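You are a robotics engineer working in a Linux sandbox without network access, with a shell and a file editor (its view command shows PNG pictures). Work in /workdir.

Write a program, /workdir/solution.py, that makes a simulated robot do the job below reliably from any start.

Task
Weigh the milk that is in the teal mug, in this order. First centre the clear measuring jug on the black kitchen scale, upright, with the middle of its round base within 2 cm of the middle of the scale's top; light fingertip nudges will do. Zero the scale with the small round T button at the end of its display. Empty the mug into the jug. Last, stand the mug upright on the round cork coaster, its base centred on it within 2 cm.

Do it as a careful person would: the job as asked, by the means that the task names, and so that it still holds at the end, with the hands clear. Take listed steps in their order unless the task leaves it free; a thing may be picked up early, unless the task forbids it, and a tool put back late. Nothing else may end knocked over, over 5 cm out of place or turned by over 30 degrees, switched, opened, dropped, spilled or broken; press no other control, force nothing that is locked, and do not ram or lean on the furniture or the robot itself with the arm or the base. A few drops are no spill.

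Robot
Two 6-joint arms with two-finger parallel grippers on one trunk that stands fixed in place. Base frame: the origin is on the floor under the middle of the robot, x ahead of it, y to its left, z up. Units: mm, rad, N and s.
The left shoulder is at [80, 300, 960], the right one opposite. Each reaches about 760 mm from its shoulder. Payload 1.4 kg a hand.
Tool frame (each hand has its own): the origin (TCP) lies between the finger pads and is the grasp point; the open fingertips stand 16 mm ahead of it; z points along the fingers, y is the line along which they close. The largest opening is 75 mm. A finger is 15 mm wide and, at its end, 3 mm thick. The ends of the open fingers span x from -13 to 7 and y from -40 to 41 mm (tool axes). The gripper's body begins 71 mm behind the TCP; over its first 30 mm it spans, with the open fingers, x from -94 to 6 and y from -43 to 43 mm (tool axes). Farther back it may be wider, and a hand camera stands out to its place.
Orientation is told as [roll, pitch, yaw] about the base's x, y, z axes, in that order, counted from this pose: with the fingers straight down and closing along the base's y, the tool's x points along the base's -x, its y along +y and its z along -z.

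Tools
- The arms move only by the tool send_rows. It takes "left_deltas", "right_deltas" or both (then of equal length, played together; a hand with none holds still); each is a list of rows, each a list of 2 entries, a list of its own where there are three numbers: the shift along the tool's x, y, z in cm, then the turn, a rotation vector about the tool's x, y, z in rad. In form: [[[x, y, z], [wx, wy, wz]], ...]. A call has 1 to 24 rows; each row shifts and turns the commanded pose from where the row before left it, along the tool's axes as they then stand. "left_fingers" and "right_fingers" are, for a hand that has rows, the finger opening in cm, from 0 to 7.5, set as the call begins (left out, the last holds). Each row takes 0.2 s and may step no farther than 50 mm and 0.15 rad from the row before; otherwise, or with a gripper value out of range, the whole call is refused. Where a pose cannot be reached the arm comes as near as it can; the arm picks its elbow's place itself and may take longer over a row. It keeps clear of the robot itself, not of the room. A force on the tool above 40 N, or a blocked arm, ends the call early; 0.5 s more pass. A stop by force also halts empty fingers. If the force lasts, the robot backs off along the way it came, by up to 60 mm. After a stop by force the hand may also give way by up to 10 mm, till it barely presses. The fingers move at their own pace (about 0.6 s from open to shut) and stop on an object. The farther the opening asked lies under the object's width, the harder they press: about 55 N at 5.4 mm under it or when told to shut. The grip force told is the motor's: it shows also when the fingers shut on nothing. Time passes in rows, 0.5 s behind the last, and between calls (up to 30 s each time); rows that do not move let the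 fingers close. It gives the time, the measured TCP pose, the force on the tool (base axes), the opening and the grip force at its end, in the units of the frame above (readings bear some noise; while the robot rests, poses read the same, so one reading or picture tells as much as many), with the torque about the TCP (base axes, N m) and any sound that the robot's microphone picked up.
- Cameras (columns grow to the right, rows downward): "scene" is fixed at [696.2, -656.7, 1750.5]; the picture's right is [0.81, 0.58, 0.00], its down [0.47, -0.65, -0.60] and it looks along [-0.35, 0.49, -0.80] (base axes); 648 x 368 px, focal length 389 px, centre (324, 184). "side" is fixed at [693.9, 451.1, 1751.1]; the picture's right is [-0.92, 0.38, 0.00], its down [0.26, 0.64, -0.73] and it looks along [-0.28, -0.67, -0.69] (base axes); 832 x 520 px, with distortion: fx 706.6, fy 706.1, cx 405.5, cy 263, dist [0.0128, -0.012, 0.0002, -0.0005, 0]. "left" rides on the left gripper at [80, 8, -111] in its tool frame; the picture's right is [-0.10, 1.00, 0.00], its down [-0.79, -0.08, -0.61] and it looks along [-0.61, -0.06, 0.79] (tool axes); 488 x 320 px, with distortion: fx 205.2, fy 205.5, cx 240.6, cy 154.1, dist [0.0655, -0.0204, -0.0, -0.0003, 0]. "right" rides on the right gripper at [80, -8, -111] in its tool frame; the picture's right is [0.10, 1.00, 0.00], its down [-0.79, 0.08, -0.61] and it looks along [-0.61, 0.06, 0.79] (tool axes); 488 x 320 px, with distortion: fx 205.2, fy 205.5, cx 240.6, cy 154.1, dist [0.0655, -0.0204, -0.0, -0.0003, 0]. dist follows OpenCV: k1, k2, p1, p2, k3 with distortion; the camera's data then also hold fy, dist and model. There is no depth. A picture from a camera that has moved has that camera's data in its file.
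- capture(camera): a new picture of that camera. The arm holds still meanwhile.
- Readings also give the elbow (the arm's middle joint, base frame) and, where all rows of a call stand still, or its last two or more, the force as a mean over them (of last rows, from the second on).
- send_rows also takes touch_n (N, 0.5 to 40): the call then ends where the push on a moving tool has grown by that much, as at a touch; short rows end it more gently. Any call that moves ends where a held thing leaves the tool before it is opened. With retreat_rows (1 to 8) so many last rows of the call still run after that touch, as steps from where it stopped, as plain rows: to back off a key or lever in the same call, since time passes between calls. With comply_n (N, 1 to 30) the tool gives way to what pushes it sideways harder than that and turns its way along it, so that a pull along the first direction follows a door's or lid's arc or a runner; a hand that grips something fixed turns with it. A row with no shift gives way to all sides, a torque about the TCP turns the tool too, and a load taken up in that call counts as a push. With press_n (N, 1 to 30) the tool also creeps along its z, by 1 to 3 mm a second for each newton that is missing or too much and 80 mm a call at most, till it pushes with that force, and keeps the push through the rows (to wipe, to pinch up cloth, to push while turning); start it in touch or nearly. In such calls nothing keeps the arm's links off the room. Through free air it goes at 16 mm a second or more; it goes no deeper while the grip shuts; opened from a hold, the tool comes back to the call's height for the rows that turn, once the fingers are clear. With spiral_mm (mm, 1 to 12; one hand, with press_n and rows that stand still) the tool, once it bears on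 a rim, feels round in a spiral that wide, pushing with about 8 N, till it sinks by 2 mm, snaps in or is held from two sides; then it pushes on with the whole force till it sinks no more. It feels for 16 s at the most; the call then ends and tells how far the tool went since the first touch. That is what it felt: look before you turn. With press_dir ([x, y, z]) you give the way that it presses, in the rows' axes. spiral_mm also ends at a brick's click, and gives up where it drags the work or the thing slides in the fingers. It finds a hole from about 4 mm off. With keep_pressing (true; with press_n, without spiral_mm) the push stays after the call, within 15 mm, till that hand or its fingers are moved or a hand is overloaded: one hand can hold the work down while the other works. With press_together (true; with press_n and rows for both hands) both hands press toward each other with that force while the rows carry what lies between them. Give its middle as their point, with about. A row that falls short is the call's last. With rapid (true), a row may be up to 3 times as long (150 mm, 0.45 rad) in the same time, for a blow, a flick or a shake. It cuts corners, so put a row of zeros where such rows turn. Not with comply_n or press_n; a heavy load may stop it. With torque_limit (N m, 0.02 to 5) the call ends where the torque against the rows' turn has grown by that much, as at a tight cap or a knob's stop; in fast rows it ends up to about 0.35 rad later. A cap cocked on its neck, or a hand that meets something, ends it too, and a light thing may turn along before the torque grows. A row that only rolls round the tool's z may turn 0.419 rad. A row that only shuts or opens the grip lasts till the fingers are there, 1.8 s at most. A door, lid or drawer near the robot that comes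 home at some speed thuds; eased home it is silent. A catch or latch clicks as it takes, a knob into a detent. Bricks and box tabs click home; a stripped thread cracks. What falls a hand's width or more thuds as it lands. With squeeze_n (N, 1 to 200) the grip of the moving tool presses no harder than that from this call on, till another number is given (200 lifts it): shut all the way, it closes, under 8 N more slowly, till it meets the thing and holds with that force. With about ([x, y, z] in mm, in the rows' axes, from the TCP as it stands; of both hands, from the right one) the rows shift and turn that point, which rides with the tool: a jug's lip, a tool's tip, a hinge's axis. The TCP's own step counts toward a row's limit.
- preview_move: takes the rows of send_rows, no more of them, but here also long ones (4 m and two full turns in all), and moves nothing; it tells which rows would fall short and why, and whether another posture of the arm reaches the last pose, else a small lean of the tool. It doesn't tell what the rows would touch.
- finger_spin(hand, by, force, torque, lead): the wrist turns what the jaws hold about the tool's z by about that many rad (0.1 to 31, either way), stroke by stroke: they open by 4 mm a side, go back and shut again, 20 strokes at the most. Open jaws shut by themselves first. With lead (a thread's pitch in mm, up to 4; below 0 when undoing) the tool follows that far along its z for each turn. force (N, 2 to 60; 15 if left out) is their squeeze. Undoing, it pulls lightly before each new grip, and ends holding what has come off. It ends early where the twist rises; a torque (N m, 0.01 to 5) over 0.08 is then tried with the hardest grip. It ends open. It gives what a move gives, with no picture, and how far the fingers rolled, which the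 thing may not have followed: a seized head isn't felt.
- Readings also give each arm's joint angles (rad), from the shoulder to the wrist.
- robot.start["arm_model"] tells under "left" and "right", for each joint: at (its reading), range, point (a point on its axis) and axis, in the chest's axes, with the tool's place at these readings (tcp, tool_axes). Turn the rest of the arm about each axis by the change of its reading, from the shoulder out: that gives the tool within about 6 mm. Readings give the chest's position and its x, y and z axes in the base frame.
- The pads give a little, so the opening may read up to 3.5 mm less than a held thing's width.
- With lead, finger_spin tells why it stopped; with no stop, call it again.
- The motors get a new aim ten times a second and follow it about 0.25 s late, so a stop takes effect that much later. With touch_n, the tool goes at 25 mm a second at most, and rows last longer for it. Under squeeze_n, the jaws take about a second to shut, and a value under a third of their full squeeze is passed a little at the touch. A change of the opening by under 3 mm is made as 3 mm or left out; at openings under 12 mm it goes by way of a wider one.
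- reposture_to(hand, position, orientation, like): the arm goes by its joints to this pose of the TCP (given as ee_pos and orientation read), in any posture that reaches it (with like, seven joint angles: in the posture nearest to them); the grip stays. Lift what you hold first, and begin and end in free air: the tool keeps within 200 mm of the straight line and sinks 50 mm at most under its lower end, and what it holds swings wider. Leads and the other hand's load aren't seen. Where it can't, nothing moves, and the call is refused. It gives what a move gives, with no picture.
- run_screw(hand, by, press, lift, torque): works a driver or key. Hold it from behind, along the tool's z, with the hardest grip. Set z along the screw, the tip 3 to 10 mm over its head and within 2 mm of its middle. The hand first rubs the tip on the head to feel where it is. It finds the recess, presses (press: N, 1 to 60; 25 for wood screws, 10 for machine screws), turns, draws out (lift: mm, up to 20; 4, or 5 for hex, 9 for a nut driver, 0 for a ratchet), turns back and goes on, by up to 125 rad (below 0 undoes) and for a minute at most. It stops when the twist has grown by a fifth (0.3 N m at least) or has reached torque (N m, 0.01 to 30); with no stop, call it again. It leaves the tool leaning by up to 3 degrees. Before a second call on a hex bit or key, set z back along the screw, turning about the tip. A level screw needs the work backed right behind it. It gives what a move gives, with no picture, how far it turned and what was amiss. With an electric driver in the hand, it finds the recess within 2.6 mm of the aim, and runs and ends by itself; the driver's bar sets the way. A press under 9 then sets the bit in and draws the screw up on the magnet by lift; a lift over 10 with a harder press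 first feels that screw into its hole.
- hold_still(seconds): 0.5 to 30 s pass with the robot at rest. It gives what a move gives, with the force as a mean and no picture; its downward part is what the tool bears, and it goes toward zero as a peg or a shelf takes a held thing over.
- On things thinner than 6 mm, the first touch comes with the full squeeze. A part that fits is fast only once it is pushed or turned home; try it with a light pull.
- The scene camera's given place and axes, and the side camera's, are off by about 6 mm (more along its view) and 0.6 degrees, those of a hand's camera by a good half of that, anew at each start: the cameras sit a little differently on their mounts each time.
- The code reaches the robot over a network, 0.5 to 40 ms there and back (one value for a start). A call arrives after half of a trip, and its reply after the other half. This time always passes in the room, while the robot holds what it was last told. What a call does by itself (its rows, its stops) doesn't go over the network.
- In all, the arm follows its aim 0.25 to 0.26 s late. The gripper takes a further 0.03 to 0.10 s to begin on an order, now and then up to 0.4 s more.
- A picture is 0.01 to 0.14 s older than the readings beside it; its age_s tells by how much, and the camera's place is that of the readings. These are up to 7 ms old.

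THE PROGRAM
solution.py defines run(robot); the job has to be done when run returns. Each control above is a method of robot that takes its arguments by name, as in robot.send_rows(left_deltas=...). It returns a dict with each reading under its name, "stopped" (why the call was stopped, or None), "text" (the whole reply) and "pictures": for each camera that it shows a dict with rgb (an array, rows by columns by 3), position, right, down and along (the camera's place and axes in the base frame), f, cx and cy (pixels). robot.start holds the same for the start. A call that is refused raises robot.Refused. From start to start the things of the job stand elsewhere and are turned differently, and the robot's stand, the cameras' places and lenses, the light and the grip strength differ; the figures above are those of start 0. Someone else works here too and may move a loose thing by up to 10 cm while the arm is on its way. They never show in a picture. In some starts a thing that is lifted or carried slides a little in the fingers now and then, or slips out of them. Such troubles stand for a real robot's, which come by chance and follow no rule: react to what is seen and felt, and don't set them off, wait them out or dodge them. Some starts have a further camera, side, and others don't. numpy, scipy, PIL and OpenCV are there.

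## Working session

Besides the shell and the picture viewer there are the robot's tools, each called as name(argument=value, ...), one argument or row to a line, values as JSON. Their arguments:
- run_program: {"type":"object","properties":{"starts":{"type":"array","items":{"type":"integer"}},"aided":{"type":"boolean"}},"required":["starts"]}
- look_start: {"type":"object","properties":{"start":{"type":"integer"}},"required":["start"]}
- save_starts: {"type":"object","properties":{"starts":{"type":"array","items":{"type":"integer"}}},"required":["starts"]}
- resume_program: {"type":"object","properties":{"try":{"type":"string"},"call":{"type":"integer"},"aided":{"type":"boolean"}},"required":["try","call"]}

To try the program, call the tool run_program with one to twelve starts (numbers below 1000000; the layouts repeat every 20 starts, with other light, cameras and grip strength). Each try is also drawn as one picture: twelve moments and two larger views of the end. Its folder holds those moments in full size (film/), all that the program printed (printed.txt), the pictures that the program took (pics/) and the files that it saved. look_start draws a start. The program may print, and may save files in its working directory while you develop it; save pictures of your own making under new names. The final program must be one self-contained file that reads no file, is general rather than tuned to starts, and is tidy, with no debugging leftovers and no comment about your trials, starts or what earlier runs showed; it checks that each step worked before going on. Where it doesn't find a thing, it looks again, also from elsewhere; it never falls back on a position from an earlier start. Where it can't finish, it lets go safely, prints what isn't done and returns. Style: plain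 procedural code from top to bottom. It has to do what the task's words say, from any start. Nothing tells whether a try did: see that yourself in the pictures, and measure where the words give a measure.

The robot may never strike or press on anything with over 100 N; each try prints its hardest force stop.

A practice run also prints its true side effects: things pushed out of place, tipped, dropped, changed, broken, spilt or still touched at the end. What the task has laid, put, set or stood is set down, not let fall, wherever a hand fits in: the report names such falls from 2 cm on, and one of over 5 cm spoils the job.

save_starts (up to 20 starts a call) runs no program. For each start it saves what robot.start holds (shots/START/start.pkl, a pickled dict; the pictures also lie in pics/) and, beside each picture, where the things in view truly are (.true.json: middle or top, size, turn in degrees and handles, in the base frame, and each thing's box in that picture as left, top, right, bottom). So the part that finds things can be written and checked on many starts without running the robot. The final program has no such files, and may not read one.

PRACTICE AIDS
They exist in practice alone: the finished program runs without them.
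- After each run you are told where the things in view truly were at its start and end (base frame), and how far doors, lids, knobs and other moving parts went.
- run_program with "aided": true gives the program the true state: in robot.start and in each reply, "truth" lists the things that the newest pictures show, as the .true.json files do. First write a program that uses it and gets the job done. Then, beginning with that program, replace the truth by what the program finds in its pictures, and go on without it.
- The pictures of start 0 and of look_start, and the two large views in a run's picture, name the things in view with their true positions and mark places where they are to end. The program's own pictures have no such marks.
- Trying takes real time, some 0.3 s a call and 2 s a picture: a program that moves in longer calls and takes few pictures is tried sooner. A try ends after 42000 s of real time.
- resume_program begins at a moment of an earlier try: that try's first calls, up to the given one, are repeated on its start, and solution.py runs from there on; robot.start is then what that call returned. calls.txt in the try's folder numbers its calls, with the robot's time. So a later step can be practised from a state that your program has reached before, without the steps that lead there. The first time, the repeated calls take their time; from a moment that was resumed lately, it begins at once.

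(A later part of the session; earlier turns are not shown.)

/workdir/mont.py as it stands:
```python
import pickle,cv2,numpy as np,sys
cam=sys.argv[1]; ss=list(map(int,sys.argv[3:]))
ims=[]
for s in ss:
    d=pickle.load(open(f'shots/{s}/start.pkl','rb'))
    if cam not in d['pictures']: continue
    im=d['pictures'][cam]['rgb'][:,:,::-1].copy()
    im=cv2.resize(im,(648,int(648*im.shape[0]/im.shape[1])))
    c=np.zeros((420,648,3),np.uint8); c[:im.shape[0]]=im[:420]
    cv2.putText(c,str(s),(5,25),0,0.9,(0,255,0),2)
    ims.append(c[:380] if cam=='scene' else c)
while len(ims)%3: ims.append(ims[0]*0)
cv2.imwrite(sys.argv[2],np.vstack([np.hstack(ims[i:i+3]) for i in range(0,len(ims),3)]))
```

View /tmp/a.png

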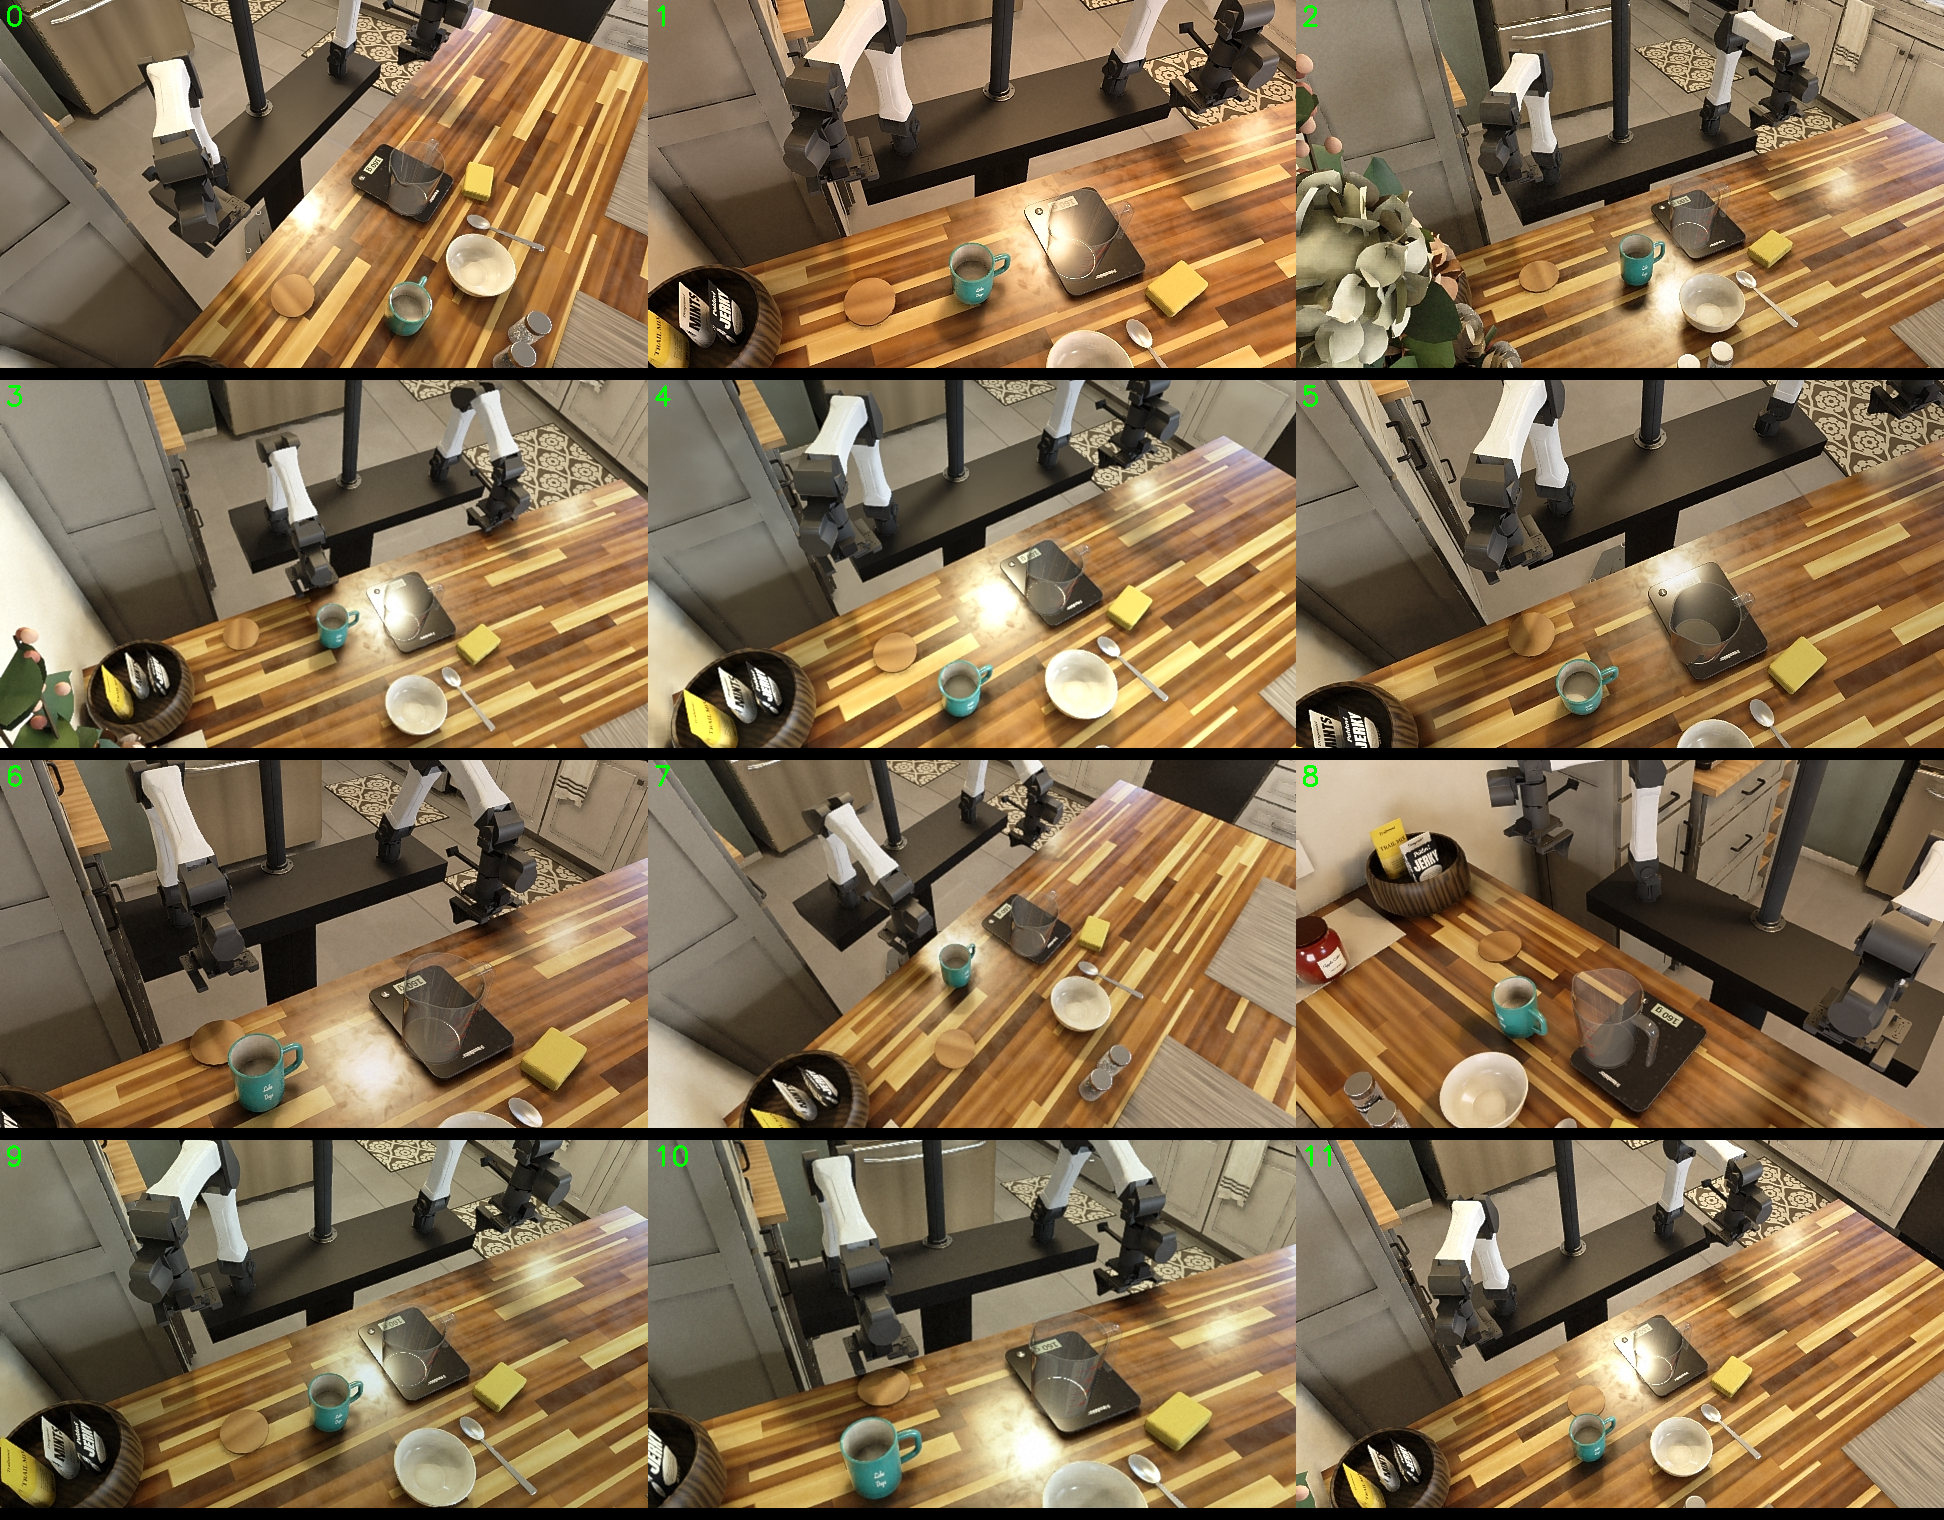

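View /tmp/b.png

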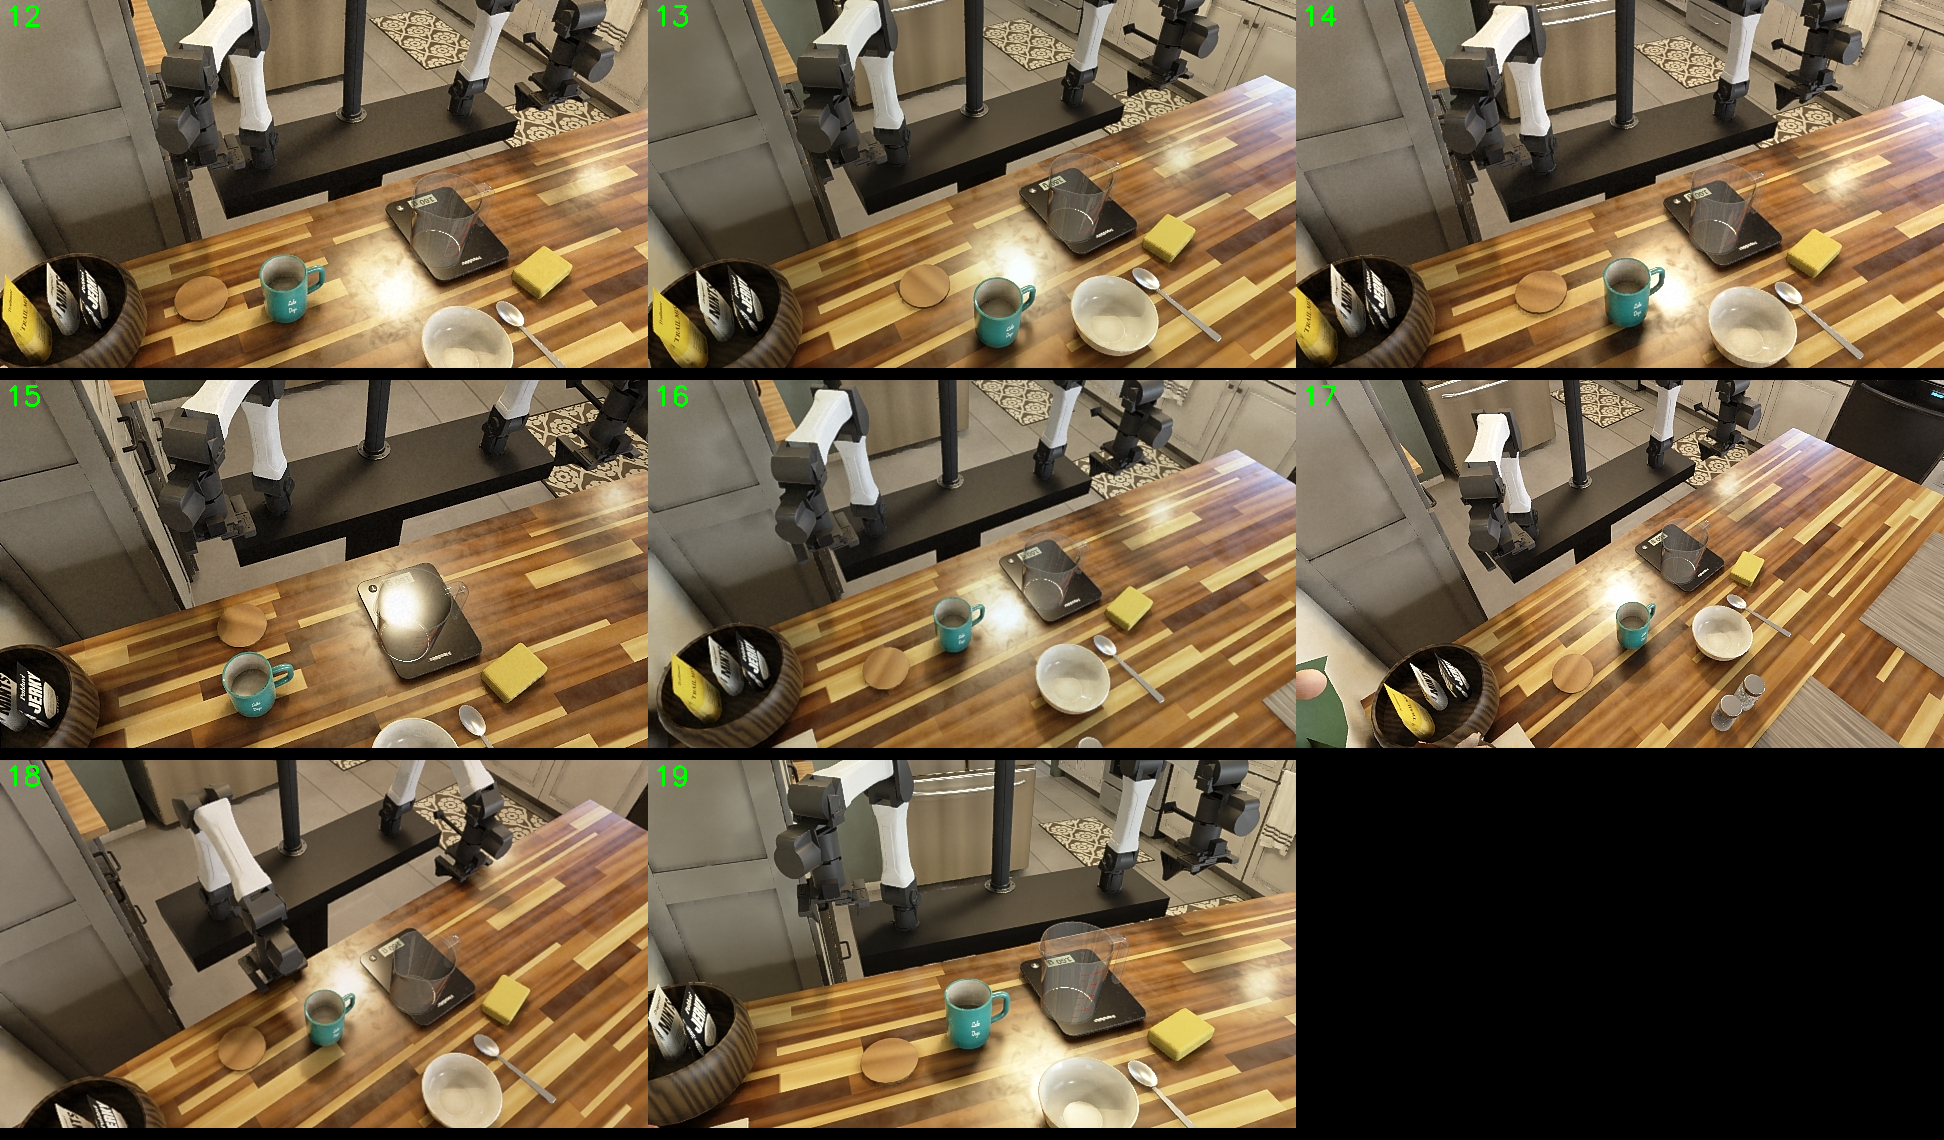

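```bash
cd /workdir; python3 mont.py side /tmp/a.png 0 1 2 3 4 5 6 7 8 9 10 11; python3 mont.py side /tmp/b.png 12 13 14 15 16 17 18 19; cat > crop.py <<'E'
import pickle,cv2,numpy as np,sys,json
cam=sys.argv[1]; name=sys.argv[2]; half=int(sys.argv[3]); ss=list(map(int,sys.argv[5:]))
ims=[]
for s in ss:
    d=pickle.load(open(f'shots/{s}/start.pkl','rb'))
    if cam not in d['pictures']: continue
    p=d['pictures'][cam]
    T={t['name']:t for t in json.load(open(f'shots/{s}/pics/000_{cam}.true.json'))['things']}
    if name not in T or 'box' not in T[name]: continue
    b=T[name]['box']; cx=(b[0]+b[2])//2; cy=(b[1]+b[3])//2
    im=cv2.copyMakeBorder(p['rgb'][:,:,::-1],half,half,half,half,cv2.BORDER_CONSTANT)
    c=cv2.resize(im[cy:cy+2*half,cx:cx+2*half],(640,640),interpolation=cv2.INTER_CUBIC)
    cv2.putText(c,str(s),(5,25),0,0.9,(0,255,0),2)
    ims.append(c)
while len(ims)%3: ims.append(ims[0]*0)
cv2.imwrite(sys.argv[4],np.vstack([np.hstack(ims[i:i+3]) for i in range(0,len(ims),3)]))
E
python3 crop.py side "measuring jug" 130 /tmp/c.png 0 2 3 6 8 19; python3 crop.py side "mug" 70 /tmp/d.png 0 2 3 6 8 19
```

```text
(no output)
```

View /tmp/a.png

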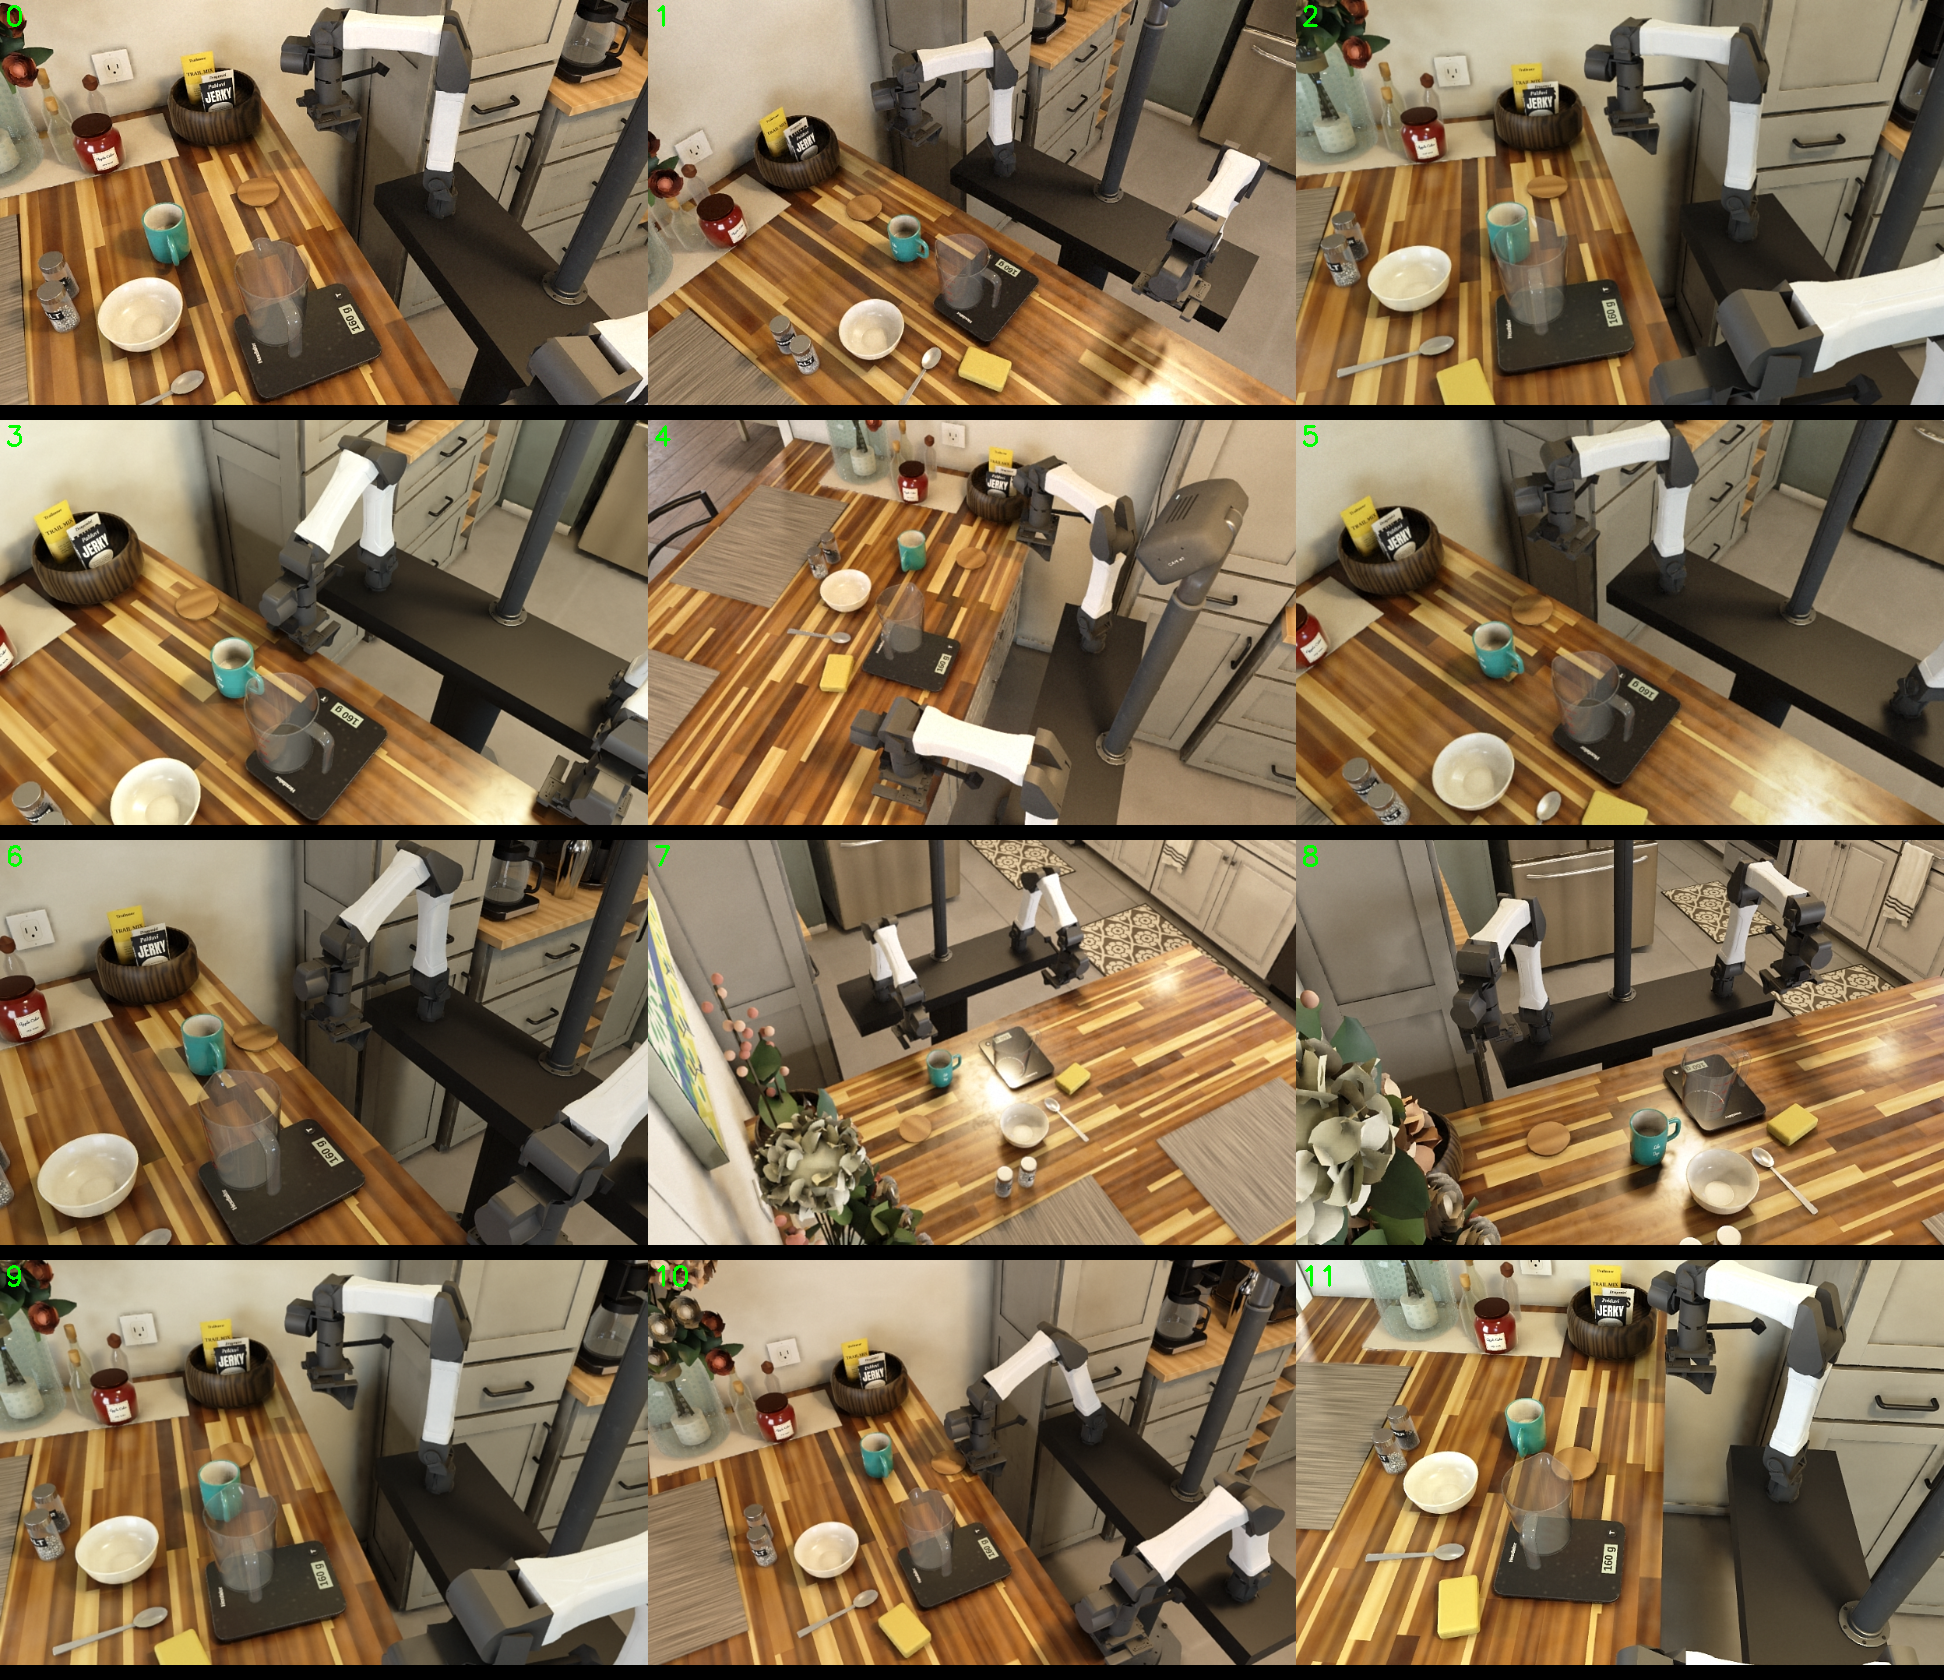

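View /tmp/c.png

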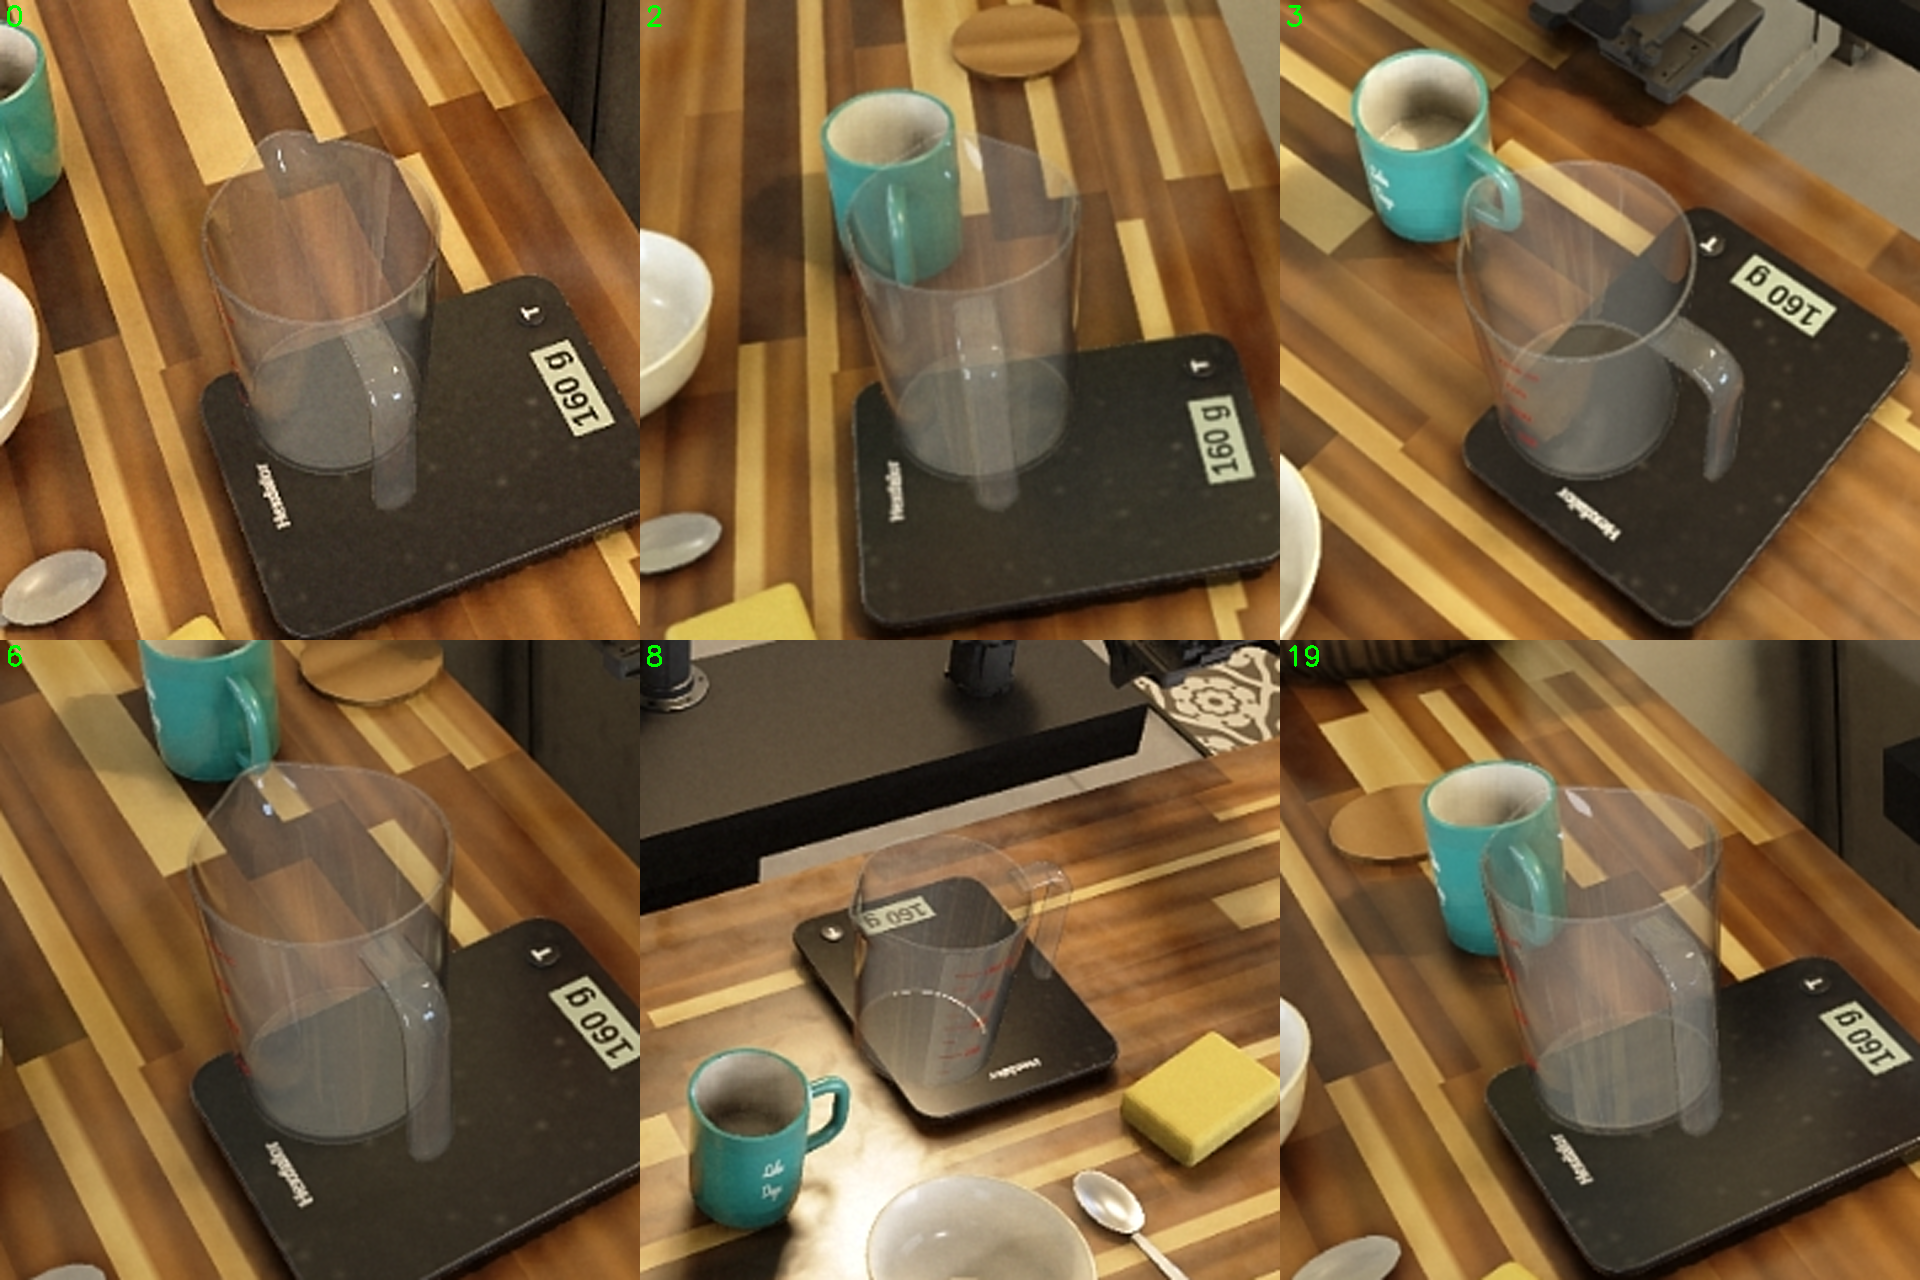

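View /tmp/d.png

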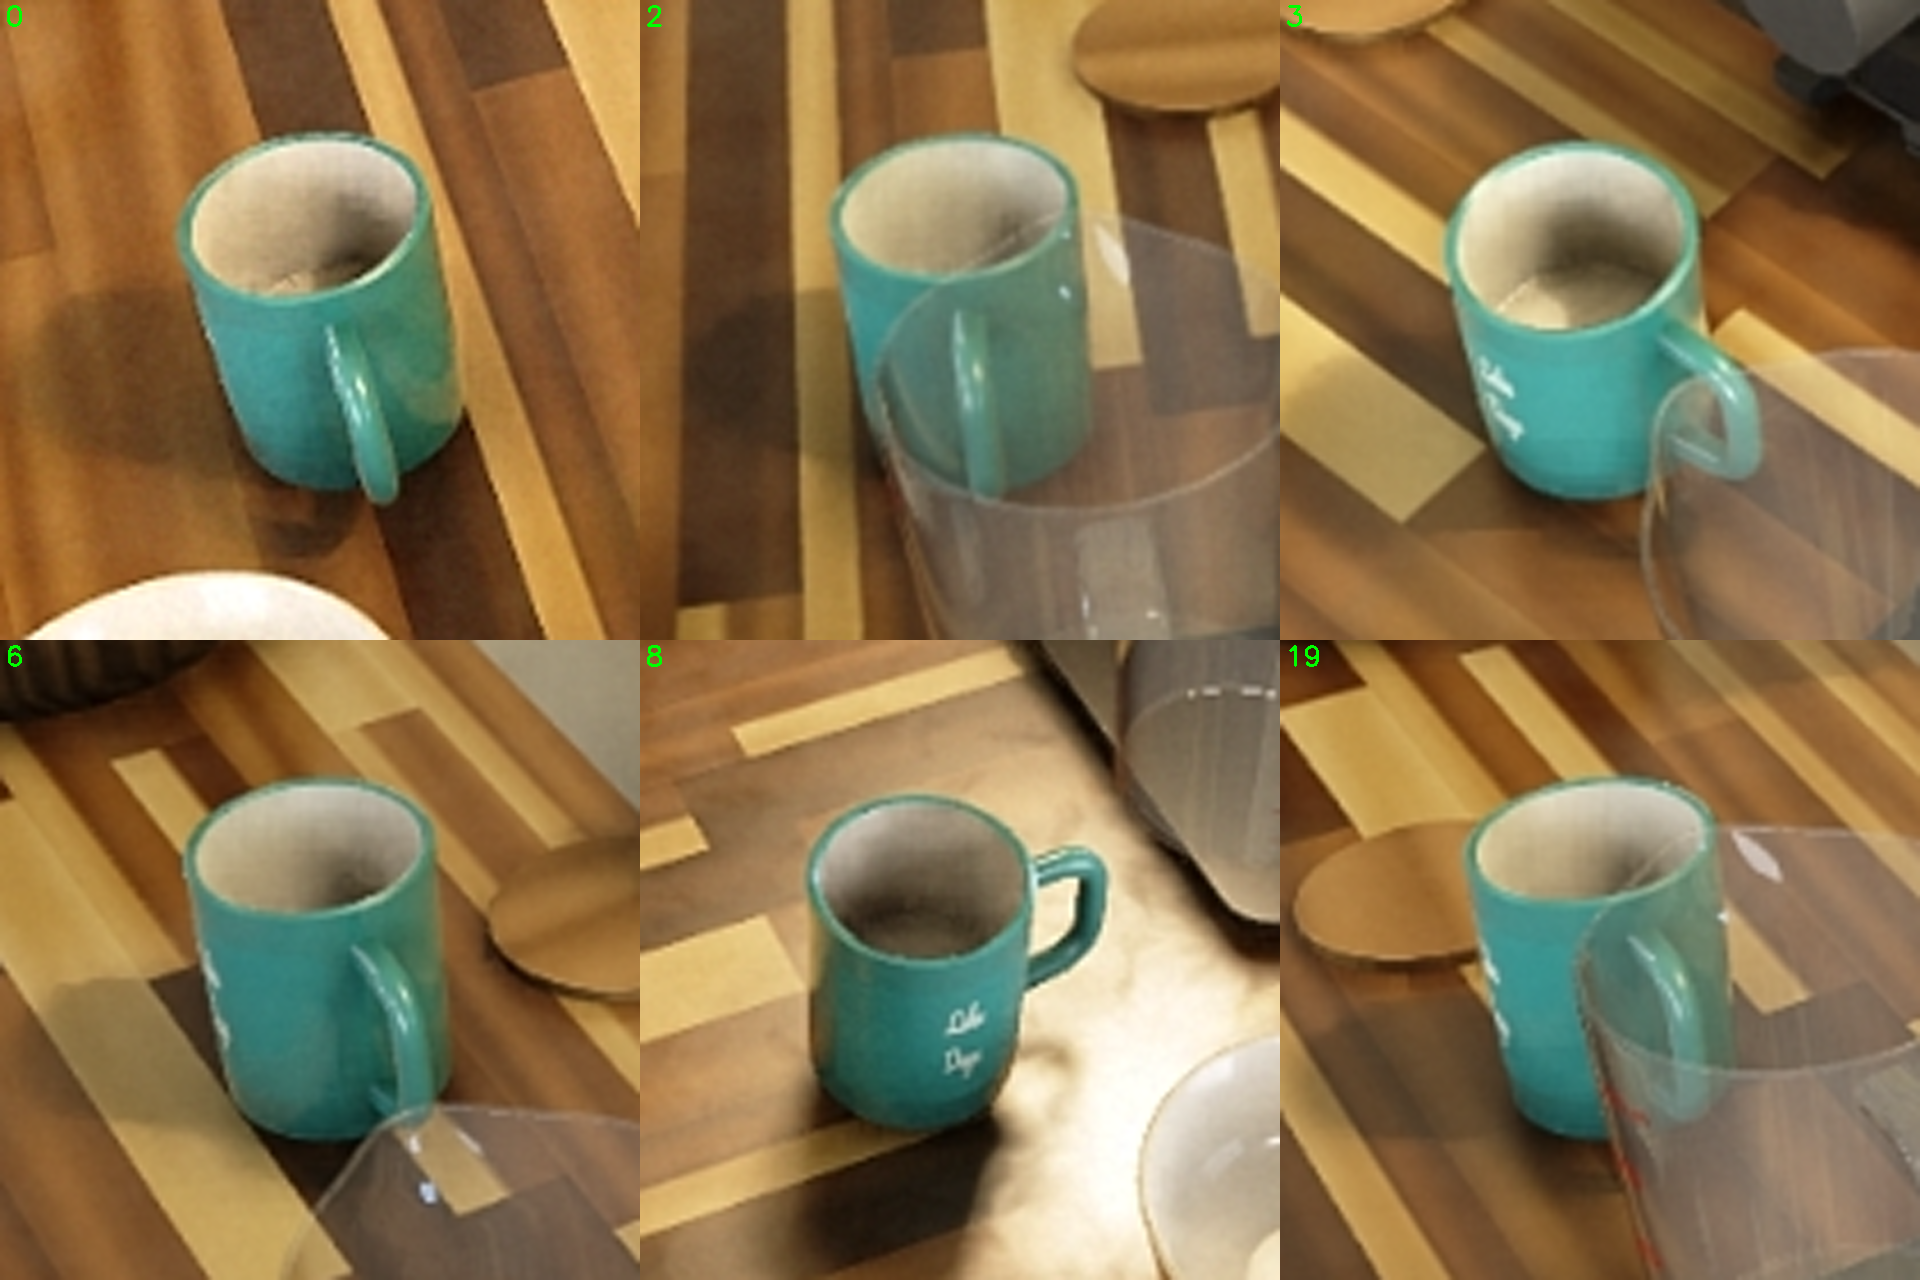

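save_starts(
  starts=[20,21,22,23,24,25,26,27,28,29,30,31,32,33,34,35,36,37,38,39],
)

```text
shots/20: start.pkl, pics/000_scene.true.json, pics/000_right.true.json, pics/000_left.true.json, pics/000_side.true.json
shots/21: start.pkl, pics/000_scene.true.json, pics/000_right.true.json, pics/000_left.true.json, pics/000_side.true.json
shots/22: start.pkl, pics/000_scene.true.json, pics/000_right.true.json, pics/000_left.true.json, pics/000_side.true.json
shots/23: start.pkl, pics/000_scene.true.json, pics/000_right.true.json, pics/000_left.true.json, pics/000_side.true.json
shots/24: start.pkl, pics/000_scene.true.json, pics/000_right.true.json, pics/000_left.true.json, pics/000_side.true.json
shots/25: start.pkl, pics/000_scene.true.json, pics/000_right.true.json, pics/000_left.true.json, pics/000_side.true.json
shots/26: start.pkl, pics/000_scene.true.json, pics/000_right.true.json, pics/000_left.true.json, pics/000_side.true.json
shots/27: start.pkl, pics/000_scene.true.json, pics/000_right.true.json, pics/000_left.true.json, pics/000_side.true.json
shots/28: start.pkl, pics/000_scene.true.json, pics/000_right.true.json, pics/000_left.true.json, pics/000_side.true.json
shots/29: start.pkl, pics/000_scene.true.json, pics/000_right.true.json, pics/000_left.true.json, pics/000_side.true.json
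shots/30: start.pkl, pics/000_scene.true.json, pics/000_right.true.json, pics/000_left.true.json, pics/000_side.true.json
shots/31: start.pkl, pics/000_scene.true.json, pics/000_right.true.json, pics/000_left.true.json, pics/000_side.true.json
shots/32: start.pkl, pics/000_scene.true.json, pics/000_right.true.json, pics/000_left.true.json, pics/000_side.true.json
shots/33: start.pkl, pics/000_scene.true.json, pics/000_right.true.json, pics/000_left.true.json, pics/000_side.true.json
shots/34: start.pkl, pics/000_scene.true.json, pics/000_right.true.json, pics/000_left.true.json, pics/000_side.true.json
shots/35: start.pkl, pics/000_scene.true.json, pics/000_right.true.json, pics/000_left.true.json, pics/000_side.true.json
shots/36: start.pkl, pics/000_scene.true.json, pics/000_right.true.json, pics/000_left.true.json, pics/000_side.true.json
shots/37: start.pkl, pics/000_scene.true.json, pics/000_right.true.json, pics/000_left.true.json, pics/000_side.true.json
shots/38: start.pkl, pics/000_scene.true.json, pics/000_right.true.json, pics/000_left.true.json, pics/000_side.true.json
shots/39: start.pkl, pics/000_scene.true.json, pics/000_right.true.json, pics/000_left.true.json, pics/000_side.true.json
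```

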